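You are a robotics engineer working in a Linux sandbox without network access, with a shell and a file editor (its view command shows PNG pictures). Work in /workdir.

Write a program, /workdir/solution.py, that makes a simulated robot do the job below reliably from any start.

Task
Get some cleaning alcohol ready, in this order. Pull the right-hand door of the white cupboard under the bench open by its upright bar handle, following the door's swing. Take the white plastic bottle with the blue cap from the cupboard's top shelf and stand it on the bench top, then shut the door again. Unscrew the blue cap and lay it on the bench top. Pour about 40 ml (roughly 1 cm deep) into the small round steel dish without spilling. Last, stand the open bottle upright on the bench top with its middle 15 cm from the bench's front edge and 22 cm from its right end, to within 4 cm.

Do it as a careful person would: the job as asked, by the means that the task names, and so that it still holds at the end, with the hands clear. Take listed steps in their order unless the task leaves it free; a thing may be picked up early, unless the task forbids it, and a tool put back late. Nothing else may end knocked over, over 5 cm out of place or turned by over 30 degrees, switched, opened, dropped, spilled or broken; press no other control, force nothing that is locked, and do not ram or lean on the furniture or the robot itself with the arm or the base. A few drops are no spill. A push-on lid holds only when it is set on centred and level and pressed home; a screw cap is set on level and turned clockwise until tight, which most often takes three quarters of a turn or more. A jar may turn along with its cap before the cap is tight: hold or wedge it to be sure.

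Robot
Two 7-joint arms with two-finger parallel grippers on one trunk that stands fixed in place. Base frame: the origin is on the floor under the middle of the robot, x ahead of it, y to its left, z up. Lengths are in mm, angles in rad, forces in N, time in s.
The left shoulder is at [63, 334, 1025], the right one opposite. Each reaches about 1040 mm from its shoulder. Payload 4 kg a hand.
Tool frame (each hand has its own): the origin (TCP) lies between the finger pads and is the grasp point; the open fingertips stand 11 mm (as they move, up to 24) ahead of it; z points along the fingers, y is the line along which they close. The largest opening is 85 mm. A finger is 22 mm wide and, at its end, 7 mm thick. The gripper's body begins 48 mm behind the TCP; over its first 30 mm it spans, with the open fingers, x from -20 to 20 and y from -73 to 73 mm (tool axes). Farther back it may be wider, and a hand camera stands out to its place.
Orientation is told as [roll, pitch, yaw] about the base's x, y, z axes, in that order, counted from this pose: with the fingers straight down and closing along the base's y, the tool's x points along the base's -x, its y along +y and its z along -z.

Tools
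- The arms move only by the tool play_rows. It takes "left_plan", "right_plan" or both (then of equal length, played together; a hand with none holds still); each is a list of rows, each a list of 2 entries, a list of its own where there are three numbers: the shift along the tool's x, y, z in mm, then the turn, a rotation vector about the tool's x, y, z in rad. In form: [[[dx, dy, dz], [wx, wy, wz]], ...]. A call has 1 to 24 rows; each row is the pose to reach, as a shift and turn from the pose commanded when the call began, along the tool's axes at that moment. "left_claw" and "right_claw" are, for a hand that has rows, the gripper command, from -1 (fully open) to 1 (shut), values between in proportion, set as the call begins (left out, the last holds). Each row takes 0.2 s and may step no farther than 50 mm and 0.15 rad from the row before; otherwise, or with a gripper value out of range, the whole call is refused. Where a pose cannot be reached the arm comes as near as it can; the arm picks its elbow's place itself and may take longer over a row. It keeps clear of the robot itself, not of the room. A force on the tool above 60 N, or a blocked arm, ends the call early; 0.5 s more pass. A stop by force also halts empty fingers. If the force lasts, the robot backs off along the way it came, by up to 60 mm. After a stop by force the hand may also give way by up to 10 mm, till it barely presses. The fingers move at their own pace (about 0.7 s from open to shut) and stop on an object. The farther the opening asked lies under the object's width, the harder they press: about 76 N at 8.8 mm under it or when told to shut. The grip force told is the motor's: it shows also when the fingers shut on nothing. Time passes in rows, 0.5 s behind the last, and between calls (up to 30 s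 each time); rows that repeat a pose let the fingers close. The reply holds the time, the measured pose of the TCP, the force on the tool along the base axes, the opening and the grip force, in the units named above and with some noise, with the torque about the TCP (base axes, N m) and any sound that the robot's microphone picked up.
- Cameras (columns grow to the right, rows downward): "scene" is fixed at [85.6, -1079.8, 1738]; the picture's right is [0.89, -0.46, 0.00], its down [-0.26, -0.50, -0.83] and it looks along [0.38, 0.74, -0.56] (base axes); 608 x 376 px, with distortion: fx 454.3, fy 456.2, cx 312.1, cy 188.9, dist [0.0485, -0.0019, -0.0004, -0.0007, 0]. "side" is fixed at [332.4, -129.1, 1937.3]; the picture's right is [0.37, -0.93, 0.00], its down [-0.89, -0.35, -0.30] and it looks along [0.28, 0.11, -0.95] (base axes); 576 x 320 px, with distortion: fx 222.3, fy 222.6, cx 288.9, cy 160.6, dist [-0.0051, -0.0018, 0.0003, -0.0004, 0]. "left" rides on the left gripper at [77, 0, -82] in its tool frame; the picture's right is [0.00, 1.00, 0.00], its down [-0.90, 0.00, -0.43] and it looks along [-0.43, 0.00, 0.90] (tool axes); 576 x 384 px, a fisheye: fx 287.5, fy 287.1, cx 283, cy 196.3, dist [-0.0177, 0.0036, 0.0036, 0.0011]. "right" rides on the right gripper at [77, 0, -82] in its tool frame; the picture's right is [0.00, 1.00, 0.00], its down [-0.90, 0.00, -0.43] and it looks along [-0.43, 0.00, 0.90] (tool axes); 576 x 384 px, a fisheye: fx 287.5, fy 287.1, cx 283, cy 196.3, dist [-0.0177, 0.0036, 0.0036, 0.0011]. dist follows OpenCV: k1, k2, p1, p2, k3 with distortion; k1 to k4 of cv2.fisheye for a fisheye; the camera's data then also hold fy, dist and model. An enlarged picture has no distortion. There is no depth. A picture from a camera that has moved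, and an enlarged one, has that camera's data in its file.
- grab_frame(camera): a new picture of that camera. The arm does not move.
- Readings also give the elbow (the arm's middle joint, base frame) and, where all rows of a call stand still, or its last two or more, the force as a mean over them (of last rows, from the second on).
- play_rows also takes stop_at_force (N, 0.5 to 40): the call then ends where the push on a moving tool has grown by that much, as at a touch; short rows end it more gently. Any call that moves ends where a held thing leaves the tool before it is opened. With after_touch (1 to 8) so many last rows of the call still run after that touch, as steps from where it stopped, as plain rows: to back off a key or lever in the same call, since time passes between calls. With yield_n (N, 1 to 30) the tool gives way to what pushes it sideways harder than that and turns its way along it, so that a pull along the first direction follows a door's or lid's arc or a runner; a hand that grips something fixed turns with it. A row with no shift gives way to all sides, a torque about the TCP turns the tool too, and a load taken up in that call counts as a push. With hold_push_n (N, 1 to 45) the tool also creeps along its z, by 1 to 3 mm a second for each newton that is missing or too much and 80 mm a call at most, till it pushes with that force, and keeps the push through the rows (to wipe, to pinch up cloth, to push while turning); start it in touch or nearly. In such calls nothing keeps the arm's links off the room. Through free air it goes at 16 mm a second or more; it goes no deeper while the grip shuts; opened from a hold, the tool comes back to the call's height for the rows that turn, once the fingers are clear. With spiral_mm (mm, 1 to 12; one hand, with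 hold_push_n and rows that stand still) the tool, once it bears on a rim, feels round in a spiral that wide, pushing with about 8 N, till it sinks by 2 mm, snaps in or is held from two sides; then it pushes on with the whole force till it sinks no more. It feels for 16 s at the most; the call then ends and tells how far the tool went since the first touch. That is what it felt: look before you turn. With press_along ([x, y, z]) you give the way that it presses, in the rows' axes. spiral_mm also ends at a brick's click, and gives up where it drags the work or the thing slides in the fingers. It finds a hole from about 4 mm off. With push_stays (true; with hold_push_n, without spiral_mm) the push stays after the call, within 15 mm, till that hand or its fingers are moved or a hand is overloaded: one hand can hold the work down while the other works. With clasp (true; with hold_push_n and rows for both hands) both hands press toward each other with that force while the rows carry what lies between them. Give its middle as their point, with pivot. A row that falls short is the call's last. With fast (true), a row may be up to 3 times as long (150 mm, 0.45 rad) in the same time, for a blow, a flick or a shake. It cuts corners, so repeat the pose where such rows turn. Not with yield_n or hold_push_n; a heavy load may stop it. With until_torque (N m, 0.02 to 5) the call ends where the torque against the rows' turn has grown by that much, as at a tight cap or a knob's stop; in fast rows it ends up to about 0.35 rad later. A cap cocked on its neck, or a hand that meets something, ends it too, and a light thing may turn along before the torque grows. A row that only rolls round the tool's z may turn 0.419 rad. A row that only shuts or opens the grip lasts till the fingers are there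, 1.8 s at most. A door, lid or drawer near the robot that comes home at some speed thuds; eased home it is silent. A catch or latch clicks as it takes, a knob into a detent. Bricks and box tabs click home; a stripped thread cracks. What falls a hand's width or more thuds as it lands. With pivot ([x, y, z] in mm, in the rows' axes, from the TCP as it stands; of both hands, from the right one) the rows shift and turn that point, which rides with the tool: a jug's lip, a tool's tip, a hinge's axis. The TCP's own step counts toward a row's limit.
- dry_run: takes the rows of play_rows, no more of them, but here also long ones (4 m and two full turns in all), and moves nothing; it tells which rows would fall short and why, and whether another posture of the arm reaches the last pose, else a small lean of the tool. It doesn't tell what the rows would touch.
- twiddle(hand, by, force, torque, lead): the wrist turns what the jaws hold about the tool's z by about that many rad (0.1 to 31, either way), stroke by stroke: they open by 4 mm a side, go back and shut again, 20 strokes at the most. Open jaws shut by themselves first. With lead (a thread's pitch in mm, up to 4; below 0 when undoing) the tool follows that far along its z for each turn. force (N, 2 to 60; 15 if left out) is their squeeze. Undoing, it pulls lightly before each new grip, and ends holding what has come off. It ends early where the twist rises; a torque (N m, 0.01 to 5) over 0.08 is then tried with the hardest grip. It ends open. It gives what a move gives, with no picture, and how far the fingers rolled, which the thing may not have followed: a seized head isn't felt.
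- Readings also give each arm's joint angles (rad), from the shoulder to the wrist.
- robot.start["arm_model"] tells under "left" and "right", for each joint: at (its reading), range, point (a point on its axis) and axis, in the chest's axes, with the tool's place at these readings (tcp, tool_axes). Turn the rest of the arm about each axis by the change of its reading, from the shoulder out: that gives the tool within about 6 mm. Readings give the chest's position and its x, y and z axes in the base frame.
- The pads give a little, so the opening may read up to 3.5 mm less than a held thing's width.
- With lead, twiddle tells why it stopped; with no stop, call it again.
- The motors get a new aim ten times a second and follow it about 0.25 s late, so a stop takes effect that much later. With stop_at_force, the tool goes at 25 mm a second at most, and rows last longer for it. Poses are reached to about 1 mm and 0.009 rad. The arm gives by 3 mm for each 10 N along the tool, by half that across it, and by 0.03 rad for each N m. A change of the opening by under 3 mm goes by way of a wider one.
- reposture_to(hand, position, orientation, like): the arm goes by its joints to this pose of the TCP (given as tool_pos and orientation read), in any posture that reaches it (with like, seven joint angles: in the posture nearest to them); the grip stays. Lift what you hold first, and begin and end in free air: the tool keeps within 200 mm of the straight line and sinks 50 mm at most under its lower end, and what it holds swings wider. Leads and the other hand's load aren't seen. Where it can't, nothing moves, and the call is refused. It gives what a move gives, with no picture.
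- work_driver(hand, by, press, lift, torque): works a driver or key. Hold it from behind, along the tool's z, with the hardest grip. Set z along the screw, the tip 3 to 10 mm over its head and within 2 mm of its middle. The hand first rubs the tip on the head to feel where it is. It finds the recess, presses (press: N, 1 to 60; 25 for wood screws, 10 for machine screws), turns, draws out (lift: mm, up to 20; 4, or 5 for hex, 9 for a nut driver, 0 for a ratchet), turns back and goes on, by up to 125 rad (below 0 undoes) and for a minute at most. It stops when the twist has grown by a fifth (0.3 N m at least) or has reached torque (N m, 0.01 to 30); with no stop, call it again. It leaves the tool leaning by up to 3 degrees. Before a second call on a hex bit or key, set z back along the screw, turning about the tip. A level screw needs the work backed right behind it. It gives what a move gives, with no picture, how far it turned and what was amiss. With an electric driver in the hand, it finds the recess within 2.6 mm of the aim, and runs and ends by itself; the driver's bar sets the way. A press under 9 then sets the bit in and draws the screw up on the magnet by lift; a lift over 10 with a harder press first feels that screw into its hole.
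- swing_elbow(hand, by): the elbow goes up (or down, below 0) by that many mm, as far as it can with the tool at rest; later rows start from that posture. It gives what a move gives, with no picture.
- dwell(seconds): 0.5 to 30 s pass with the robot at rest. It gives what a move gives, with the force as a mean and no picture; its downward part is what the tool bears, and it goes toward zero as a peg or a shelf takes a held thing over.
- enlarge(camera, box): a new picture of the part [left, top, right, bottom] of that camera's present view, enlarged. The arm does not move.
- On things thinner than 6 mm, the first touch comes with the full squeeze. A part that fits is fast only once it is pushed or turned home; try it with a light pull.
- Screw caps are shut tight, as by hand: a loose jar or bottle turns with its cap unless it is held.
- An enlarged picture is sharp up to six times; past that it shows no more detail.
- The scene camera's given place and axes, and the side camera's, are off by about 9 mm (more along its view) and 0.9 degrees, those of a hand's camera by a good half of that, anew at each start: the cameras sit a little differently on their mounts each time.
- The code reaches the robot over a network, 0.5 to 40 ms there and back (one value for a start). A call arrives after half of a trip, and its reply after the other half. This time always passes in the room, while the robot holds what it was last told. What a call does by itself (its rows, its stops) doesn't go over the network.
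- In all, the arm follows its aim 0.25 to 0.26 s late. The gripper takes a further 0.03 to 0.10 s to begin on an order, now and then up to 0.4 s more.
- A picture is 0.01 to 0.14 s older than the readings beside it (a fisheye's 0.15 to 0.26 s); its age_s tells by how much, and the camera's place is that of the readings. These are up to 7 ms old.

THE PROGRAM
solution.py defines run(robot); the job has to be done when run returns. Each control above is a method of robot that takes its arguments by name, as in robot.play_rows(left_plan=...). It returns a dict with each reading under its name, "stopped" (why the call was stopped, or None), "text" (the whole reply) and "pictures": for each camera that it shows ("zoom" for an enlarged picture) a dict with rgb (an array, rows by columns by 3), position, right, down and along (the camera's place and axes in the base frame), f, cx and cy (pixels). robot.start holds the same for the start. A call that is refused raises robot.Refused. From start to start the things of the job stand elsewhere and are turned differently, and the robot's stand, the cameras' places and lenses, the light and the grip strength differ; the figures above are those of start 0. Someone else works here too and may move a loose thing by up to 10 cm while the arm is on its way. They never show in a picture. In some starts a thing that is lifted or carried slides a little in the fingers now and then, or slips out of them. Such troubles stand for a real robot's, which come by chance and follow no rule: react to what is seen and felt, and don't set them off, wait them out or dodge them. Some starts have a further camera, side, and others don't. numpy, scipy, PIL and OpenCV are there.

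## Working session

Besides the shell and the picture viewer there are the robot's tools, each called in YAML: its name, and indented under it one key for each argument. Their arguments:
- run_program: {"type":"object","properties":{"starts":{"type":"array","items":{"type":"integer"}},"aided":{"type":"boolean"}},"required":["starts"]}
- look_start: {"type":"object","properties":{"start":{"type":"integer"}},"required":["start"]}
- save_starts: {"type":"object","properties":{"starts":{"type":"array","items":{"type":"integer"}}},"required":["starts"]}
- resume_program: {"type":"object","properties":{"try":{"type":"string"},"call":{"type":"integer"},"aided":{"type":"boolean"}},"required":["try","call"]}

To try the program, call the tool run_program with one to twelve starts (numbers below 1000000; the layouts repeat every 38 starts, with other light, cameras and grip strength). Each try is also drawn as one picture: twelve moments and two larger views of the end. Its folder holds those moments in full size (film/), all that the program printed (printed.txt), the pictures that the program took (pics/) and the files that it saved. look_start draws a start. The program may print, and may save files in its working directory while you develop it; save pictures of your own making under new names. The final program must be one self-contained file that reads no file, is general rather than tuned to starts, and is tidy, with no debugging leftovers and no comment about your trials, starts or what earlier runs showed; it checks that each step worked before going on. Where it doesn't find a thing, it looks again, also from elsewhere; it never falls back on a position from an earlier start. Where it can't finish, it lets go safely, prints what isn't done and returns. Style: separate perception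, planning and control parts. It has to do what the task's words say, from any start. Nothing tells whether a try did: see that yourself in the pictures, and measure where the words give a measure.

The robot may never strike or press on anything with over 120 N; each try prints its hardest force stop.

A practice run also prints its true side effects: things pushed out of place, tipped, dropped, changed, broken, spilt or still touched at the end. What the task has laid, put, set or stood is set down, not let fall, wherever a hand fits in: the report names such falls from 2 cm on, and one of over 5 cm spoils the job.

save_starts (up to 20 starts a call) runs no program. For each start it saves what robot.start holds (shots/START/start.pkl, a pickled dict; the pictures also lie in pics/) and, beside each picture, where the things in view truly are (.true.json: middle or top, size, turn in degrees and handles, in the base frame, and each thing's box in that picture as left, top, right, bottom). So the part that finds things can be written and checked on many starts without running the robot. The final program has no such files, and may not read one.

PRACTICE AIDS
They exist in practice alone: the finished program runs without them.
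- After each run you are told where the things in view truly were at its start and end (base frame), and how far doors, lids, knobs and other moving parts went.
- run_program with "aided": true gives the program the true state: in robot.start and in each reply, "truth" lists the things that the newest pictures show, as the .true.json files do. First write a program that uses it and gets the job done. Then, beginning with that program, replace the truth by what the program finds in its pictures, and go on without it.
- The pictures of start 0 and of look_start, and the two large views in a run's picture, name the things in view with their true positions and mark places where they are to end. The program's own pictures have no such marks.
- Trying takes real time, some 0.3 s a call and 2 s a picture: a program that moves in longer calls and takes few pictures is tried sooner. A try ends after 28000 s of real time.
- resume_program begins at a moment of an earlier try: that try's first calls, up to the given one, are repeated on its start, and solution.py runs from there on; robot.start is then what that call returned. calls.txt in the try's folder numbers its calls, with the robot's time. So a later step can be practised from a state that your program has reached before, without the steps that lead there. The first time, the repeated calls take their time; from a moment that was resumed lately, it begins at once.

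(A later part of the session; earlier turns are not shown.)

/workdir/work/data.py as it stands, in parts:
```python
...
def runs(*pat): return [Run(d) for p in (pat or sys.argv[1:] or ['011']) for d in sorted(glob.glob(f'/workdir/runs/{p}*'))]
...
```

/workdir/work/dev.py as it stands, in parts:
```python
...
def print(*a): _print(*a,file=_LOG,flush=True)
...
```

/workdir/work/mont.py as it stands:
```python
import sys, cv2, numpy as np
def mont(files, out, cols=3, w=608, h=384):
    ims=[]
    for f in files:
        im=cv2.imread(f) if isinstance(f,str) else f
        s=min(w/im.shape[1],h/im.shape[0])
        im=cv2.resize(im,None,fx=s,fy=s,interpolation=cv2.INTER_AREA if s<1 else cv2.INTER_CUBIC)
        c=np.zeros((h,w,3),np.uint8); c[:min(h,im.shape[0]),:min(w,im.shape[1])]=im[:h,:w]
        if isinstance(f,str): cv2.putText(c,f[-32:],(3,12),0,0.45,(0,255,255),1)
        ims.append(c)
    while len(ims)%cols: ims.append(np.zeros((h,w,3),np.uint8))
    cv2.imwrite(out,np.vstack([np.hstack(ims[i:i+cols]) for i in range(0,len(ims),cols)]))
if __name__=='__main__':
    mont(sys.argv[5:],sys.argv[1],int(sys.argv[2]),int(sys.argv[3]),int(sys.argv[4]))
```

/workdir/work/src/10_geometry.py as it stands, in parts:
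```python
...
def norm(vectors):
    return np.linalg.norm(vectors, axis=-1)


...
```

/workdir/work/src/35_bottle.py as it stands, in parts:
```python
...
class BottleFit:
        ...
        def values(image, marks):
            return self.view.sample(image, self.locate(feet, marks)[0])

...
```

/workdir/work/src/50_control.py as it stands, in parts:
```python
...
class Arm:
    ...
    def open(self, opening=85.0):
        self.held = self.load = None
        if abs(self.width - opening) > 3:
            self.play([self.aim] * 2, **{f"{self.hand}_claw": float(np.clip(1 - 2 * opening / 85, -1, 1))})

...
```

```bash
cd /workdir; tail -2 /tmp/tb12.txt; cat > /tmp/b.py <<'E'
exec(open('/workdir/work/data.py').read())
for R in runs('011','012'):
    first={}; out=[]
    for r in R.rec:
        for n,d in r['truth'].items():
            if 'centre' not in d or n in('lid',) or 'door' in n: continue
            if n=='alcohol bottle' and any(a['load'] for a in r['arms'].values()): first.pop(n,None); continue
            if n in first and norm(np.array(d['centre'])-first[n])>3: out.append((r['call'],n,first[n],d['centre']))
            first[n]=d['centre']
    print(R.name,R.rec[0]['call'],out)
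print(list(R.T))
E
python3 /tmp/b.py; ls runs/012_start87/pics | grep true | head -3; ls shots | tr '\n' ' '
```

```text
012_start87 held 25 0.46 5.6 stand 10 0.51 2.0 neg [0.2  0.23]
012_start89 held 14 0.47 1.7 stand 10 0.46 1.2 neg [0.19 0.22]
011_start39 10 [(45, 'propeller', [1002.0, -317.0, 942.0], [999.0, -242.0, 942.0]), (52, 'propeller', [999.0, -242.0, 942.0], [1078.0, -313.0, 942.0]), (56, 'propeller', [1078.0, -313.0, 942.0], [1076.0, -240.0, 942.0]), (65, 'propeller', [1076.0, -240.0, 942.0], [1002.0, -317.0, 942.0]), (111, 'propeller', [1002.0, -317.0, 942.0], [1076.0, -240.0, 942.0]), (114, 'propeller', [1076.0, -240.0, 942.0], [1002.0, -317.0, 942.0]), (117, 'frame kit box', [1129.0, -67.0, 558.0], [919.0, 157.0, 558.0]), (133, 'propeller', [1002.0, -317.0, 942.0], [1078.0, -313.0, 942.0]), (179, 'propeller', [1078.0, -313.0, 942.0], [1076.0, -240.0, 942.0]), (192, 'propeller', [1076.0, -240.0, 942.0], [1078.0, -313.0, 942.0]), (227, 'propeller', [1078.0, -313.0, 942.0], [1076.0, -240.0, 942.0]), (232, 'propeller', [1076.0, -240.0, 942.0], [1078.0, -313.0, 942.0]), (236, 'propeller', [1078.0, -313.0, 942.0], [1076.0, -240.0, 942.0]), (289, 'propeller', [1076.0, -240.0, 942.0], [1078.0, -313.0, 942.0])]
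011_start40 10 [(32, 'propeller', [876.0, -90.0, 942.0], [802.0, -167.0, 942.0]), (51, 'propeller', [802.0, -167.0, 942.0], [799.0, -92.0, 942.0]), (60, 'propeller', [799.0, -92.0, 942.0], [878.0, -163.0, 942.0]), (64, 'propeller', [878.0, -163.0, 942.0], [876.0, -90.0, 942.0]), (73, 'propeller', [876.0, -90.0, 942.0], [802.0, -167.0, 942.0]), (96, 'propeller', [802.0, -167.0, 942.0], [799.0, -92.0, 942.0]), (119, 'frame kit box', [707.0, 170.0, 558.0], [929.0, 83.0, 558.0]), (119, 'propeller', [799.0, -92.0, 942.0], [876.0, -90.0, 942.0]), (123, 'frame kit box', [929.0, 83.0, 558.0], [719.0, 307.0, 558.0]), (126, 'propeller box', [929.0, 83.0, 593.0], [917.0, -46.0, 551.0]), (126, 'phone screen box', [923.0, 208.0, 553.0], [917.0, 320.0, 553.0]), (126, 'propeller', [876.0, -90.0, 942.0], [799.0, -92.0, 942.0]), (143, 'propeller', [799.0, -92.0, 942.0], [802.0, -167.0, 942.0]), (150, 'propeller', [802.0, -167.0, 942.0], [878.0, -163.0, 942.0]), (192, 'propeller', [878.0, -163.0, 942.0], [876.0, -90.0, 942.0]), (204, 'propeller', [876.0, -90.0, 942.0], [802.0, -167.0, 942.0]), (217, 'propeller', [802.0, -167.0, 942.0], [799.0, -92.0, 942.0])]
011_start41 11 [(54, 'propeller', [976.0, -240.0, 942.0], [978.0, -313.0, 942.0]), (58, 'propeller', [978.0, -313.0, 942.0], [976.0, -240.0, 942.0]), (68, 'propeller', [976.0, -240.0, 942.0], [902.0, -317.0, 942.0]), (112, 'propeller', [902.0, -317.0, 942.0], [976.0, -240.0, 942.0]), (115, 'frame kit box', [1029.0, -67.0, 558.0], [819.0, 157.0, 558.0]), (115, 'propeller', [976.0, -240.0, 942.0], [902.0, -317.0, 942.0]), (122, 'phone screen box', [1023.0, 58.0, 553.0], [1017.0, 170.0, 553.0]), (122, 'propeller', [902.0, -317.0, 942.0], [899.0, -242.0, 942.0]), (125, 'phone screen box', [1017.0, 170.0, 553.0], [1023.0, 58.0, 553.0]), (125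, 'propeller', [899.0, -242.0, 942.0], [976.0, -240.0, 942.0]), (159, 'propeller', [976.0, -240.0, 942.0], [899.0, -242.0, 942.0]), (179, 'propeller', [899.0, -242.0, 942.0], [902.0, -317.0, 942.0]), (234, 'propeller', [902.0, -317.0, 942.0], [976.0, -240.0, 942.0]), (243, 'propeller', [976.0, -240.0, 942.0], [902.0, -317.0, 942.0]), (291, 'propeller', [902.0, -317.0, 942.0], [899.0, -242.0, 942.0]), (294, 'propeller', [899.0, -242.0, 942.0], [978.0, -313.0, 942.0])]
011_start42 10 [(33, 'propeller', [949.0, -292.0, 942.0], [1026.0, -290.0, 942.0]), (57, 'propeller', [1026.0, -290.0, 942.0], [1028.0, -363.0, 942.0]), (60, 'propeller', [1028.0, -363.0, 942.0], [1026.0, -290.0, 942.0]), (70, 'propeller', [1026.0, -290.0, 942.0], [952.0, -367.0, 942.0]), (115, 'propeller', [952.0, -367.0, 942.0], [1026.0, -290.0, 942.0]), (118, 'propeller', [1026.0, -290.0, 942.0], [952.0, -367.0, 942.0]), (121, 'phone screen box', [1073.0, 8.0, 553.0], [1067.0, 120.0, 553.0]), (121, 'propeller', [952.0, -367.0, 942.0], [949.0, -292.0, 942.0]), (125, 'frame kit box', [1079.0, -116.0, 558.0], [869.0, 108.0, 558.0]), (125, 'propeller box', [1079.0, -116.0, 593.0], [1067.0, -246.0, 551.0]), (125, 'propeller', [949.0, -292.0, 942.0], [952.0, -367.0, 942.0]), (181, 'propeller', [952.0, -367.0, 942.0], [1026.0, -290.0, 942.0]), (209, 'red thumb nut', [1010.0, 451.0, 959.0], [979.0, 450.0, 959.0])]
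011_start44 10 [(32, 'propeller', [948.0, 506.0, 942.0], [897.0, 449.0, 942.0]), (46, 'propeller', [897.0, 449.0, 942.0], [842.0, 500.0, 942.0]), (51, 'propeller', [842.0, 500.0, 942.0], [896.0, 556.0, 942.0]), (56, 'propeller', [896.0, 556.0, 942.0], [948.0, 506.0, 942.0]), (69, 'propeller', [948.0, 506.0, 942.0], [897.0, 449.0, 942.0]), (112, 'propeller', [897.0, 449.0, 942.0], [896.0, 556.0, 942.0]), (115, 'propeller', [896.0, 556.0, 942.0], [897.0, 449.0, 942.0]), (118, 'frame kit box', [810.0, 716.0, 558.0], [503.0, 726.0, 558.0]), (118, 'phone screen box', [718.0, 800.0, 553.0], [634.0, 875.0, 553.0]), (118, 'propeller', [897.0, 449.0, 942.0], [842.0, 500.0, 942.0]), (125, 'propeller box', [810.0, 716.0, 593.0], [893.0, 616.0, 551.0]), (139, 'propeller', [842.0, 500.0, 942.0], [948.0, 506.0, 942.0]), (193, 'propeller', [948.0, 506.0, 942.0], [896.0, 556.0, 942.0]), (206, 'propeller', [896.0, 556.0, 942.0], [948.0, 506.0, 942.0]), (333, 'propeller', [948.0, 506.0, 942.0], [842.0, 500.0, 942.0]), (336, 'propeller', [842.0, 500.0, 942.0], [948.0, 506.0, 942.0])]
011_start45 10 [(45, 'propeller', [952.0, -317.0, 942.0], [949.0, -242.0, 942.0]), (52, 'propeller', [949.0, -242.0, 942.0], [1028.0, -313.0, 942.0]), (56, 'propeller', [1028.0, -313.0, 942.0], [1026.0, -240.0, 942.0]), (65, 'propeller', [1026.0, -240.0, 942.0], [952.0, -317.0, 942.0]), (109, 'propeller', [952.0, -317.0, 942.0], [1026.0, -240.0, 942.0]), (112, 'propeller', [1026.0, -240.0, 942.0], [952.0, -317.0, 942.0]), (115, 'phone screen box', [1073.0, 58.0, 553.0], [1067.0, 170.0, 553.0]), (115, 'propeller', [952.0, -317.0, 942.0], [949.0, -242.0, 942.0]), (119, 'frame kit box', [1079.0, -67.0, 558.0], [869.0, 157.0, 558.0]), (119, 'propeller box', [1079.0, -67.0, 593.0], [1067.0, -196.0, 551.0]), (182, 'propeller',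 [949.0, -242.0, 942.0], [1026.0, -240.0, 942.0]), (234, 'red thumb nut', [1010.0, 501.0, 959.0], [1011.0, 470.0, 959.0]), (239, 'propeller', [1026.0, -240.0, 942.0], [952.0, -317.0, 942.0]), (290, 'propeller', [952.0, -317.0, 942.0], [1028.0, -313.0, 942.0])]
011_start46 11 [(32, 'propeller', [802.0, -367.0, 942.0], [876.0, -290.0, 942.0]), (56, 'propeller', [876.0, -290.0, 942.0], [878.0, -363.0, 942.0]), (60, 'propeller', [878.0, -363.0, 942.0], [876.0, -290.0, 942.0]), (71, 'propeller', [876.0, -290.0, 942.0], [802.0, -367.0, 942.0]), (116, 'frame kit box', [707.0, -30.0, 558.0], [929.0, -117.0, 558.0]), (116, 'propeller', [802.0, -367.0, 942.0], [876.0, -290.0, 942.0]), (120, 'frame kit box', [929.0, -117.0, 558.0], [719.0, 107.0, 558.0]), (120, 'propeller', [876.0, -290.0, 942.0], [802.0, -367.0, 942.0]), (123, 'phone screen box', [923.0, 8.0, 553.0], [917.0, 120.0, 553.0]), (123, 'propeller', [802.0, -367.0, 942.0], [799.0, -292.0, 942.0]), (188, 'frame kit box', [719.0, 107.0, 558.0], [707.0, -30.0, 558.0]), (188, 'propeller', [799.0, -292.0, 942.0], [802.0, -367.0, 942.0]), (258, 'propeller', [802.0, -367.0, 942.0], [878.0, -363.0, 942.0])]
011_start48 10 [(33, 'propeller', [926.0, -140.0, 942.0], [852.0, -217.0, 942.0]), (46, 'propeller', [852.0, -217.0, 942.0], [849.0, -142.0, 942.0]), (53, 'propeller', [849.0, -142.0, 942.0], [928.0, -213.0, 942.0]), (57, 'propeller', [928.0, -213.0, 942.0], [926.0, -140.0, 942.0]), (68, 'propeller', [926.0, -140.0, 942.0], [852.0, -217.0, 942.0]), (113, 'propeller', [852.0, -217.0, 942.0], [926.0, -140.0, 942.0]), (121, 'frame kit box', [979.0, 33.0, 558.0], [769.0, 257.0, 558.0]), (124, 'propeller box', [979.0, 33.0, 593.0], [967.0, -96.0, 551.0]), (124, 'phone screen box', [973.0, 158.0, 553.0], [967.0, 270.0, 553.0]), (124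, 'propeller', [926.0, -140.0, 942.0], [849.0, -142.0, 942.0]), (142, 'propeller', [849.0, -142.0, 942.0], [926.0, -140.0, 942.0]), (149, 'propeller', [926.0, -140.0, 942.0], [928.0, -213.0, 942.0]), (195, 'propeller', [928.0, -213.0, 942.0], [926.0, -140.0, 942.0]), (260, 'propeller', [926.0, -140.0, 942.0], [852.0, -217.0, 942.0]), (315, 'propeller', [852.0, -217.0, 942.0], [926.0, -140.0, 942.0]), (319, 'propeller', [926.0, -140.0, 942.0], [928.0, -213.0, 942.0])]
011_start62 10 [(44, 'propeller', [926.0, -140.0, 942.0], [849.0, -142.0, 942.0]), (51, 'propeller', [849.0, -142.0, 942.0], [928.0, -213.0, 942.0]), (55, 'propeller', [928.0, -213.0, 942.0], [926.0, -140.0, 942.0]), (65, 'propeller', [926.0, -140.0, 942.0], [852.0, -217.0, 942.0]), (91, 'propeller', [852.0, -217.0, 942.0], [849.0, -142.0, 942.0]), (122, 'propeller', [849.0, -142.0, 942.0], [926.0, -140.0, 942.0]), (125, 'frame kit box', [979.0, 33.0, 558.0], [769.0, 257.0, 558.0]), (128, 'phone screen box', [973.0, 158.0, 553.0], [967.0, 270.0, 553.0]), (128, 'propeller', [926.0, -140.0, 942.0], [849.0, -142.0, 942.0]), (135, 'propeller box', [979.0, 33.0, 593.0], [967.0, -96.0, 551.0]), (135, 'propeller', [849.0, -142.0, 942.0], [926.0, -140.0, 942.0]), (215, 'propeller', [926.0, -140.0, 942.0], [849.0, -142.0, 942.0]), (261, 'propeller', [849.0, -142.0, 942.0], [928.0, -213.0, 942.0])]
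011_start64 10 [(31, 'propeller', [899.0, -292.0, 942.0], [902.0, -367.0, 942.0]), (62, 'propeller', [902.0, -367.0, 942.0], [978.0, -363.0, 942.0]), (68, 'propeller', [978.0, -363.0, 942.0], [976.0, -290.0, 942.0]), (80, 'propeller', [976.0, -290.0, 942.0], [902.0, -367.0, 942.0]), (126, 'frame kit box', [807.0, -30.0, 558.0], [1029.0, -116.0, 558.0]), (126, 'propeller', [902.0, -367.0, 942.0], [976.0, -290.0, 942.0]), (129, 'propeller', [976.0, -290.0, 942.0], [902.0, -367.0, 942.0]), (132, 'frame kit box', [1029.0, -116.0, 558.0], [819.0, 108.0, 558.0]), (132, 'propeller box', [1029.0, -116.0, 593.0], [1017.0, -246.0, 551.0]), (132, 'phone screen box', [1023.0, 8.0, 553.0], [1017.0, 120.0, 553.0]), (132, 'propeller', [902.0, -367.0, 942.0], [899.0, -292.0, 942.0]), (148, 'propeller', [899.0, -292.0, 942.0], [978.0, -363.0, 942.0]), (175, 'propeller', [978.0, -363.0, 942.0], [899.0, -292.0, 942.0]), (193, 'frame kit box', [819.0, 108.0, 558.0], [807.0, -30.0, 558.0]), (193, 'propeller', [899.0, -292.0, 942.0], [976.0, -290.0, 942.0]), (206, 'propeller', [976.0, -290.0, 942.0], [978.0, -363.0, 942.0])]
011_start65 10 [(52, 'propeller', [876.0, -190.0, 942.0], [878.0, -263.0, 942.0]), (56, 'propeller', [878.0, -263.0, 942.0], [876.0, -190.0, 942.0]), (67, 'propeller', [876.0, -190.0, 942.0], [802.0, -267.0, 942.0]), (117, 'propeller', [802.0, -267.0, 942.0], [876.0, -190.0, 942.0]), (120, 'frame kit box', [929.0, -17.0, 558.0], [719.0, 207.0, 558.0]), (120, 'propeller', [876.0, -190.0, 942.0], [802.0, -267.0, 942.0]), (123, 'propeller', [802.0, -267.0, 942.0], [876.0, -190.0, 942.0]), (127, 'propeller', [876.0, -190.0, 942.0], [802.0, -267.0, 942.0]), (144, 'propeller', [802.0, -267.0, 942.0], [799.0, -192.0, 942.0]), (190, 'propeller', [799.0, -192.0, 942.0], [802.0, -267.0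, 942.0]), (215, 'propeller', [802.0, -267.0, 942.0], [799.0, -192.0, 942.0]), (218, 'red thumb nut', [830.0, 519.0, 959.0], [829.0, 550.0, 959.0]), (248, 'red thumb nut', [829.0, 550.0, 959.0], [830.0, 519.0, 959.0]), (313, 'propeller', [799.0, -192.0, 942.0], [878.0, -263.0, 942.0])]
011_start75 10 [(31, 'propeller', [913.0, 541.0, 942.0], [860.0, 591.0, 942.0]), (43, 'propeller', [860.0, 591.0, 942.0], [806.0, 535.0, 942.0]), (48, 'propeller', [806.0, 535.0, 942.0], [860.0, 591.0, 942.0]), (52, 'propeller', [860.0, 591.0, 942.0], [806.0, 535.0, 942.0]), (63, 'propeller', [806.0, 535.0, 942.0], [862.0, 484.0, 942.0]), (108, 'propeller', [862.0, 484.0, 942.0], [860.0, 591.0, 942.0]), (111, 'frame kit box', [775.0, 751.0, 558.0], [468.0, 761.0, 558.0]), (111, 'propeller', [860.0, 591.0, 942.0], [862.0, 484.0, 942.0]), (114, 'phone screen box', [682.0, 835.0, 553.0], [599.0, 910.0, 553.0]), (114, 'propeller', [862.0, 484.0, 942.0], [806.0, 535.0, 942.0]), (133, 'propeller', [806.0, 535.0, 942.0], [913.0, 541.0, 942.0]), (180, 'propeller', [913.0, 541.0, 942.0], [862.0, 484.0, 942.0]), (194, 'propeller', [862.0, 484.0, 942.0], [913.0, 541.0, 942.0])]
012_start100 10 [(53, 'propeller', [852.0, -217.0, 942.0], [849.0, -142.0, 942.0]), (60, 'propeller', [849.0, -142.0, 942.0], [928.0, -213.0, 942.0]), (63, 'propeller', [928.0, -213.0, 942.0], [926.0, -140.0, 942.0]), (74, 'propeller', [926.0, -140.0, 942.0], [852.0, -217.0, 942.0]), (102, 'propeller', [852.0, -217.0, 942.0], [849.0, -142.0, 942.0]), (129, 'propeller', [849.0, -142.0, 942.0], [926.0, -140.0, 942.0]), (132, 'frame kit box', [979.0, 34.0, 558.0], [769.0, 258.0, 558.0]), (132, 'propeller', [926.0, -140.0, 942.0], [849.0, -142.0, 942.0]), (140, 'propeller', [849.0, -142.0, 942.0], [926.0, -140.0, 942.0]), (144, 'frame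 kit box', [769.0, 258.0, 558.0], [979.0, 34.0, 558.0]), (144, 'propeller', [926.0, -140.0, 942.0], [928.0, -213.0, 942.0]), (210, 'propeller', [928.0, -213.0, 942.0], [926.0, -140.0, 942.0]), (229, 'propeller', [926.0, -140.0, 942.0], [849.0, -142.0, 942.0]), (245, 'propeller', [849.0, -142.0, 942.0], [928.0, -213.0, 942.0]), (361, 'propeller', [928.0, -213.0, 942.0], [926.0, -140.0, 942.0])]
012_start107 11 [(32, 'propeller', [948.0, 506.0, 942.0], [897.0, 449.0, 942.0]), (44, 'propeller', [897.0, 449.0, 942.0], [842.0, 500.0, 942.0]), (49, 'propeller', [842.0, 500.0, 942.0], [896.0, 556.0, 942.0]), (54, 'propeller', [896.0, 556.0, 942.0], [948.0, 506.0, 942.0]), (67, 'propeller', [948.0, 506.0, 942.0], [897.0, 449.0, 942.0]), (114, 'propeller', [897.0, 449.0, 942.0], [896.0, 556.0, 942.0]), (117, 'propeller', [896.0, 556.0, 942.0], [897.0, 449.0, 942.0]), (120, 'propeller box', [810.0, 716.0, 593.0], [893.0, 616.0, 551.0]), (120, 'phone screen box', [718.0, 800.0, 553.0], [634.0, 875.0, 553.0]), (120, 'propeller', [897.0, 449.0, 942.0], [842.0, 500.0, 942.0]), (125, 'frame kit box', [810.0, 716.0, 558.0], [503.0, 726.0, 558.0]), (129, 'frame kit box', [503.0, 726.0, 558.0], [810.0, 716.0, 558.0]), (129, 'propeller', [842.0, 500.0, 942.0], [948.0, 506.0, 942.0]), (129, 'propeller box', [893.0, 616.0, 551.0], [810.0, 716.0, 593.0]), (192, 'propeller', [948.0, 506.0, 942.0], [896.0, 556.0, 942.0]), (215, 'propeller', [896.0, 556.0, 942.0], [948.0, 506.0, 942.0]), (294, 'propeller', [948.0, 506.0, 942.0], [897.0, 449.0, 942.0]), (298, 'propeller', [897.0, 449.0, 942.0], [896.0, 556.0, 942.0]), (345, 'propeller', [896.0, 556.0, 942.0], [897.0, 449.0, 942.0]), (350, 'propeller', [897.0, 449.0, 942.0], [896.0, 556.0, 942.0]), (358, 'propeller', [896.0, 556.0, 942.0], [897.0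, 449.0, 942.0]), (372, 'propeller', [897.0, 449.0, 942.0], [896.0, 556.0, 942.0]), (439, 'propeller', [896.0, 556.0, 942.0], [948.0, 506.0, 942.0]), (450, 'propeller', [948.0, 506.0, 942.0], [897.0, 449.0, 942.0]), (465, 'propeller', [897.0, 449.0, 942.0], [896.0, 556.0, 942.0]), (545, 'propeller', [896.0, 556.0, 942.0], [897.0, 449.0, 942.0]), (549, 'propeller', [897.0, 449.0, 942.0], [896.0, 556.0, 942.0]), (556, 'propeller', [896.0, 556.0, 942.0], [897.0, 449.0, 942.0]), (566, 'propeller', [897.0, 449.0, 942.0], [948.0, 506.0, 942.0])]
012_start40 10 [(44, 'propeller', [802.0, -167.0, 942.0], [799.0, -92.0, 942.0]), (50, 'propeller', [799.0, -92.0, 942.0], [878.0, -163.0, 942.0]), (54, 'propeller', [878.0, -163.0, 942.0], [876.0, -90.0, 942.0]), (65, 'propeller', [876.0, -90.0, 942.0], [802.0, -167.0, 942.0]), (87, 'propeller', [802.0, -167.0, 942.0], [799.0, -92.0, 942.0]), (108, 'propeller', [799.0, -92.0, 942.0], [876.0, -90.0, 942.0]), (111, 'frame kit box', [929.0, 83.0, 558.0], [719.0, 307.0, 558.0]), (114, 'propeller box', [929.0, 83.0, 593.0], [917.0, -46.0, 551.0]), (114, 'phone screen box', [923.0, 208.0, 553.0], [917.0, 320.0, 553.0]), (114, 'propeller', [876.0, -90.0, 942.0], [799.0, -92.0, 942.0]), (123, 'propeller', [799.0, -92.0, 942.0], [876.0, -90.0, 942.0]), (123, 'phone screen box', [917.0, 320.0, 553.0], [923.0, 208.0, 553.0]), (138, 'propeller', [876.0, -90.0, 942.0], [802.0, -167.0, 942.0]), (182, 'propeller', [802.0, -167.0, 942.0], [876.0, -90.0, 942.0]), (198, 'propeller', [876.0, -90.0, 942.0], [878.0, -163.0, 942.0]), (204, 'propeller', [878.0, -163.0, 942.0], [802.0, -167.0, 942.0]), (209, 'propeller', [802.0, -167.0, 942.0], [876.0, -90.0, 942.0]), (213, 'propeller', [876.0, -90.0, 942.0], [878.0, -163.0, 942.0])]
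012_start42 10 [(32, 'propeller', [949.0, -292.0, 942.0], [1026.0, -290.0, 942.0]), (57, 'propeller', [1026.0, -290.0, 942.0], [1028.0, -363.0, 942.0]), (61, 'propeller', [1028.0, -363.0, 942.0], [1026.0, -290.0, 942.0]), (72, 'propeller', [1026.0, -290.0, 942.0], [952.0, -367.0, 942.0]), (116, 'propeller', [952.0, -367.0, 942.0], [1026.0, -290.0, 942.0]), (119, 'propeller', [1026.0, -290.0, 942.0], [952.0, -367.0, 942.0]), (122, 'phone screen box', [1073.0, 8.0, 553.0], [1067.0, 120.0, 553.0]), (122, 'propeller', [952.0, -367.0, 942.0], [949.0, -292.0, 942.0]), (127, 'frame kit box', [1079.0, -116.0, 558.0], [869.0, 108.0, 558.0]), (127, 'propeller box', [1079.0, -116.0, 593.0], [1067.0, -246.0, 551.0]), (127, 'propeller', [949.0, -292.0, 942.0], [952.0, -367.0, 942.0]), (131, 'frame kit box', [869.0, 108.0, 558.0], [1079.0, -116.0, 558.0]), (131, 'propeller', [952.0, -367.0, 942.0], [1026.0, -290.0, 942.0]), (131, 'propeller box', [1067.0, -246.0, 551.0], [1079.0, -116.0, 593.0]), (138, 'propeller', [1026.0, -290.0, 942.0], [1028.0, -363.0, 942.0]), (186, 'propeller', [1028.0, -363.0, 942.0], [1026.0, -290.0, 942.0]), (194, 'propeller', [1026.0, -290.0, 942.0], [1028.0, -363.0, 942.0]), (331, 'propeller', [1028.0, -363.0, 942.0], [949.0, -292.0, 942.0])]
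012_start46 11 [(31, 'propeller', [802.0, -367.0, 942.0], [876.0, -290.0, 942.0]), (55, 'propeller', [876.0, -290.0, 942.0], [878.0, -363.0, 942.0]), (59, 'propeller', [878.0, -363.0, 942.0], [876.0, -290.0, 942.0]), (69, 'propeller', [876.0, -290.0, 942.0], [802.0, -367.0, 942.0]), (120, 'frame kit box', [707.0, -30.0, 558.0], [929.0, -117.0, 558.0]), (120, 'propeller', [802.0, -367.0, 942.0], [876.0, -290.0, 942.0]), (125, 'frame kit box', [929.0, -117.0, 558.0], [719.0, 107.0, 558.0]), (125, 'propeller', [876.0, -290.0, 942.0], [802.0, -367.0, 942.0]), (128, 'phone screen box', [923.0, 8.0, 553.0], [917.0, 120.0, 553.0]), (128, 'propeller', [802.0, -367.0, 942.0], [799.0, -292.0, 942.0]), (137, 'frame kit box', [719.0, 107.0, 558.0], [929.0, -117.0, 558.0]), (137, 'propeller', [799.0, -292.0, 942.0], [876.0, -290.0, 942.0]), (194, 'frame kit box', [929.0, -117.0, 558.0], [707.0, -30.0, 558.0]), (194, 'propeller', [876.0, -290.0, 942.0], [802.0, -367.0, 942.0]), (266, 'propeller', [802.0, -367.0, 942.0], [878.0, -363.0, 942.0]), (270, 'propeller', [878.0, -363.0, 942.0], [876.0, -290.0, 942.0]), (326, 'propeller', [876.0, -290.0, 942.0], [878.0, -363.0, 942.0])]
012_start77 10 [(44, 'propeller', [1002.0, -317.0, 942.0], [999.0, -242.0, 942.0]), (51, 'propeller', [999.0, -242.0, 942.0], [1078.0, -313.0, 942.0]), (55, 'propeller', [1078.0, -313.0, 942.0], [1076.0, -240.0, 942.0]), (64, 'propeller', [1076.0, -240.0, 942.0], [1002.0, -317.0, 942.0]), (109, 'propeller', [1002.0, -317.0, 942.0], [1076.0, -240.0, 942.0]), (112, 'propeller', [1076.0, -240.0, 942.0], [1002.0, -317.0, 942.0]), (115, 'frame kit box', [1129.0, -66.0, 558.0], [919.0, 158.0, 558.0]), (124, 'propeller', [1002.0, -317.0, 942.0], [1078.0, -313.0, 942.0]), (177, 'propeller', [1078.0, -313.0, 942.0], [1002.0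, -317.0, 942.0]), (187, 'propeller', [1002.0, -317.0, 942.0], [1076.0, -240.0, 942.0]), (196, 'propeller', [1076.0, -240.0, 942.0], [1078.0, -313.0, 942.0]), (337, 'propeller', [1078.0, -313.0, 942.0], [999.0, -242.0, 942.0])]
012_start79 10 [(50, 'propeller', [976.0, -240.0, 942.0], [978.0, -313.0, 942.0]), (54, 'propeller', [978.0, -313.0, 942.0], [976.0, -240.0, 942.0]), (63, 'propeller', [976.0, -240.0, 942.0], [902.0, -317.0, 942.0]), (110, 'frame kit box', [807.0, 20.0, 558.0], [1029.0, -67.0, 558.0]), (110, 'propeller', [902.0, -317.0, 942.0], [976.0, -240.0, 942.0]), (113, 'frame kit box', [1029.0, -67.0, 558.0], [819.0, 157.0, 558.0]), (113, 'propeller', [976.0, -240.0, 942.0], [902.0, -317.0, 942.0]), (116, 'phone screen box', [1023.0, 58.0, 553.0], [1017.0, 170.0, 553.0]), (116, 'propeller', [902.0, -317.0, 942.0], [899.0, -242.0, 942.0]), (125, 'frame kit box', [819.0, 157.0, 558.0], [1029.0, -67.0, 558.0]), (125, 'propeller', [899.0, -242.0, 942.0], [978.0, -313.0, 942.0]), (162, 'propeller', [978.0, -313.0, 942.0], [899.0, -242.0, 942.0]), (184, 'propeller', [899.0, -242.0, 942.0], [902.0, -317.0, 942.0]), (203, 'propeller', [902.0, -317.0, 942.0], [978.0, -313.0, 942.0]), (251, 'propeller', [978.0, -313.0, 942.0], [899.0, -242.0, 942.0]), (259, 'propeller', [899.0, -242.0, 942.0], [976.0, -240.0, 942.0]), (305, 'propeller', [976.0, -240.0, 942.0], [899.0, -242.0, 942.0]), (309, 'propeller', [899.0, -242.0, 942.0], [978.0, -313.0, 942.0])]
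012_start83 11 [(44, 'propeller', [952.0, -317.0, 942.0], [949.0, -242.0, 942.0]), (51, 'propeller', [949.0, -242.0, 942.0], [1028.0, -313.0, 942.0]), (55, 'propeller', [1028.0, -313.0, 942.0], [1026.0, -240.0, 942.0]), (64, 'propeller', [1026.0, -240.0, 942.0], [952.0, -317.0, 942.0]), (108, 'propeller', [952.0, -317.0, 942.0], [1026.0, -240.0, 942.0]), (111, 'propeller', [1026.0, -240.0, 942.0], [952.0, -317.0, 942.0]), (114, 'phone screen box', [1073.0, 58.0, 553.0], [1067.0, 170.0, 553.0]), (114, 'propeller', [952.0, -317.0, 942.0], [949.0, -242.0, 942.0]), (119, 'frame kit box', [1079.0, -66.0, 558.0], [869.0, 158.0, 558.0]), (119, 'propeller box', [1079.0, -66.0, 593.0], [1067.0, -196.0, 551.0]), (123, 'frame kit box', [869.0, 158.0, 558.0], [1079.0, -66.0, 558.0]), (123, 'propeller', [949.0, -242.0, 942.0], [1028.0, -313.0, 942.0]), (123, 'propeller box', [1067.0, -196.0, 551.0], [1079.0, -66.0, 593.0]), (178, 'propeller', [1028.0, -313.0, 942.0], [952.0, -317.0, 942.0]), (205, 'red thumb nut', [980.0, 469.0, 959.0], [1011.0, 470.0, 959.0]), (208, 'red thumb nut', [1011.0, 470.0, 959.0], [979.0, 500.0, 959.0]), (238, 'red thumb nut', [979.0, 500.0, 959.0], [1010.0, 501.0, 959.0]), (245, 'red thumb nut', [1010.0, 501.0, 959.0], [979.0, 500.0, 959.0]), (249, 'propeller', [952.0, -317.0, 942.0], [1028.0, -313.0, 942.0]), (253, 'propeller', [1028.0, -313.0, 942.0], [1026.0, -240.0, 942.0]), (304, 'propeller', [1026.0, -240.0, 942.0], [1028.0, -313.0, 942.0]), (333, 'propeller', [1028.0, -313.0, 942.0], [949.0, -242.0, 942.0]), (333, 'red thumb nut', [979.0, 500.0, 959.0], [1010.0, 501.0, 959.0])]
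012_start85 10 [(31, 'propeller', [952.0, -367.0, 942.0], [1026.0, -290.0, 942.0]), (54, 'propeller', [1026.0, -290.0, 942.0], [1028.0, -363.0, 942.0]), (58, 'propeller', [1028.0, -363.0, 942.0], [1026.0, -290.0, 942.0]), (68, 'propeller', [1026.0, -290.0, 942.0], [952.0, -367.0, 942.0]), (113, 'propeller', [952.0, -367.0, 942.0], [1026.0, -290.0, 942.0]), (116, 'frame kit box', [1079.0, -116.0, 558.0], [869.0, 108.0, 558.0]), (116, 'propeller', [1026.0, -290.0, 942.0], [952.0, -367.0, 942.0]), (119, 'phone screen box', [1073.0, 8.0, 553.0], [1067.0, 120.0, 553.0]), (119, 'propeller', [952.0, -367.0, 942.0], [949.0, -292.0, 942.0]), (128, 'frame kit box', [869.0, 108.0, 558.0], [1079.0, -116.0, 558.0]), (128, 'propeller', [949.0, -292.0, 942.0], [1028.0, -363.0, 942.0]), (181, 'propeller', [1028.0, -363.0, 942.0], [1026.0, -290.0, 942.0]), (206, 'red thumb nut', [1010.0, 451.0, 959.0], [1011.0, 420.0, 959.0]), (216, 'propeller', [1026.0, -290.0, 942.0], [1028.0, -363.0, 942.0]), (246, 'propeller', [1028.0, -363.0, 942.0], [1026.0, -290.0, 942.0]), (250, 'propeller', [1026.0, -290.0, 942.0], [952.0, -367.0, 942.0]), (301, 'propeller', [952.0, -367.0, 942.0], [1026.0, -290.0, 942.0]), (305, 'propeller', [1026.0, -290.0, 942.0], [1028.0, -363.0, 942.0]), (328, 'propeller', [1028.0, -363.0, 942.0], [952.0, -367.0, 942.0])]
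012_start87 10 [(42, 'propeller', [976.0, -190.0, 942.0], [899.0, -192.0, 942.0]), (49, 'propeller', [899.0, -192.0, 942.0], [978.0, -263.0, 942.0]), (53, 'propeller', [978.0, -263.0, 942.0], [976.0, -190.0, 942.0]), (69, 'propeller', [976.0, -190.0, 942.0], [902.0, -267.0, 942.0]), (125, 'propeller', [902.0, -267.0, 942.0], [976.0, -190.0, 942.0]), (128, 'frame kit box', [1029.0, -17.0, 558.0], [819.0, 207.0, 558.0]), (131, 'phone screen box', [1023.0, 108.0, 553.0], [1017.0, 220.0, 553.0]), (131, 'propeller', [976.0, -190.0, 942.0], [899.0, -192.0, 942.0]), (136, 'propeller box', [1029.0, -17.0, 593.0], [1017.0, -146.0, 551.0]), (140, 'frame kit box', [819.0, 207.0, 558.0], [1029.0, -17.0, 558.0]), (140, 'propeller', [899.0, -192.0, 942.0], [978.0, -263.0, 942.0]), (140, 'propeller box', [1017.0, -146.0, 551.0], [1029.0, -17.0, 593.0]), (180, 'propeller', [978.0, -263.0, 942.0], [899.0, -192.0, 942.0]), (202, 'propeller', [899.0, -192.0, 942.0], [976.0, -190.0, 942.0]), (218, 'propeller', [976.0, -190.0, 942.0], [978.0, -263.0, 942.0]), (234, 'red thumb nut', [930.0, 519.0, 959.0], [929.0, 550.0, 959.0]), (256, 'red thumb nut', [929.0, 550.0, 959.0], [960.0, 551.0, 959.0]), (260, 'red thumb nut', [960.0, 551.0, 959.0], [929.0, 550.0, 959.0]), (264, 'red thumb nut', [929.0, 550.0, 959.0], [930.0, 519.0, 959.0]), (268, 'red thumb nut', [930.0, 519.0, 959.0], [929.0, 550.0, 959.0]), (275, 'red thumb nut', [929.0, 550.0, 959.0], [930.0, 519.0, 959.0]), (297, 'red thumb nut', [930.0, 519.0, 959.0], [929.0, 550.0, 959.0]), (311, 'red thumb nut', [929.0, 550.0, 959.0], [961.0, 520.0, 959.0]), (340, 'red thumb nut', [961.0, 520.0, 959.0], [930.0, 519.0, 959.0]), (352, 'red thumb nut', [930.0, 519.0, 959.0], [929.0, 550.0, 959.0]), (364, 'red thumb nut', [929.0, 550.0, 959.0],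 [961.0, 520.0, 959.0]), (390, 'red thumb nut', [961.0, 520.0, 959.0], [930.0, 519.0, 959.0]), (402, 'red thumb nut', [930.0, 519.0, 959.0], [929.0, 550.0, 959.0]), (406, 'red thumb nut', [929.0, 550.0, 959.0], [961.0, 520.0, 959.0]), (431, 'red thumb nut', [961.0, 520.0, 959.0], [930.0, 519.0, 959.0]), (443, 'red thumb nut', [930.0, 519.0, 959.0], [929.0, 550.0, 959.0]), (451, 'red thumb nut', [929.0, 550.0, 959.0], [961.0, 520.0, 959.0]), (479, 'propeller', [978.0, -263.0, 942.0], [976.0, -190.0, 942.0]), (483, 'red thumb nut', [961.0, 520.0, 959.0], [929.0, 550.0, 959.0])]
012_start89 10 [(30, 'propeller', [999.0, -242.0, 942.0], [1002.0, -317.0, 942.0]), (45, 'propeller', [1002.0, -317.0, 942.0], [999.0, -242.0, 942.0]), (52, 'propeller', [999.0, -242.0, 942.0], [1078.0, -313.0, 942.0]), (56, 'propeller', [1078.0, -313.0, 942.0], [1076.0, -240.0, 942.0]), (65, 'propeller', [1076.0, -240.0, 942.0], [1002.0, -317.0, 942.0]), (114, 'propeller', [1002.0, -317.0, 942.0], [1076.0, -240.0, 942.0]), (117, 'propeller', [1076.0, -240.0, 942.0], [1002.0, -317.0, 942.0]), (120, 'frame kit box', [1129.0, -66.0, 558.0], [919.0, 158.0, 558.0]), (129, 'frame kit box', [919.0, 158.0, 558.0], [1129.0, -66.0, 558.0]), (129, 'propeller', [1002.0, -317.0, 942.0], [1078.0, -313.0, 942.0]), (191, 'propeller', [1078.0, -313.0, 942.0], [1076.0, -240.0, 942.0]), (207, 'propeller', [1076.0, -240.0, 942.0], [1078.0, -313.0, 942.0]), (336, 'propeller', [1078.0, -313.0, 942.0], [999.0, -242.0, 942.0])]
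012_start91 10 [(44, 'propeller', [926.0, -140.0, 942.0], [849.0, -142.0, 942.0]), (51, 'propeller', [849.0, -142.0, 942.0], [928.0, -213.0, 942.0]), (55, 'propeller', [928.0, -213.0, 942.0], [926.0, -140.0, 942.0]), (66, 'propeller', [926.0, -140.0, 942.0], [852.0, -217.0, 942.0]), (90, 'propeller', [852.0, -217.0, 942.0], [849.0, -142.0, 942.0]), (113, 'propeller', [849.0, -142.0, 942.0], [926.0, -140.0, 942.0]), (116, 'frame kit box', [979.0, 34.0, 558.0], [769.0, 258.0, 558.0]), (116, 'propeller', [926.0, -140.0, 942.0], [849.0, -142.0, 942.0]), (124, 'propeller', [849.0, -142.0, 942.0], [926.0, -140.0, 942.0]), (128, 'frame kit box', [769.0, 258.0, 558.0], [979.0, 34.0, 558.0]), (128, 'propeller', [926.0, -140.0, 942.0], [928.0, -213.0, 942.0]), (138, 'propeller', [928.0, -213.0, 942.0], [849.0, -142.0, 942.0]), (145, 'propeller', [849.0, -142.0, 942.0], [926.0, -140.0, 942.0]), (203, 'propeller', [926.0, -140.0, 942.0], [852.0, -217.0, 942.0]), (206, 'propeller', [852.0, -217.0, 942.0], [926.0, -140.0, 942.0]), (214, 'propeller', [926.0, -140.0, 942.0], [849.0, -142.0, 942.0]), (219, 'propeller', [849.0, -142.0, 942.0], [928.0, -213.0, 942.0]), (254, 'red thumb nut', [879.0, 600.0, 959.0], [880.0, 569.0, 959.0]), (301, 'red thumb nut', [880.0, 569.0, 959.0], [911.0, 570.0, 959.0]), (309, 'red thumb nut', [911.0, 570.0, 959.0], [880.0, 569.0, 959.0]), (334, 'propeller', [928.0, -213.0, 942.0], [926.0, -140.0, 942.0]), (338, 'propeller', [926.0, -140.0, 942.0], [928.0, -213.0, 942.0])]
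['right bench cupboard door', 'alcohol bottle', 'repair bench', 'steel dish', 'lid', 'board brush', 'propeller', 'brass tip cleaner', 'hot air pencil', 'sponge', 'hot air pencil stand', 'hot air pencil cord', 'soldering iron', 'green circuit board', 'soldering iron cord', 'spliced lead', 'soldering iron stand', 'red thumb nut', 'left bench cupboard door', 'frame kit box', 'propeller box', 'motor box', 'phone screen box']
0 1 10 11 12 13 14 15 16 17 18 19 2 20 21 22 23 24 25 26 27 28 29 3 30 31 32 33 34 35 36 37 38 4 44 5 6 7 8 9 
```

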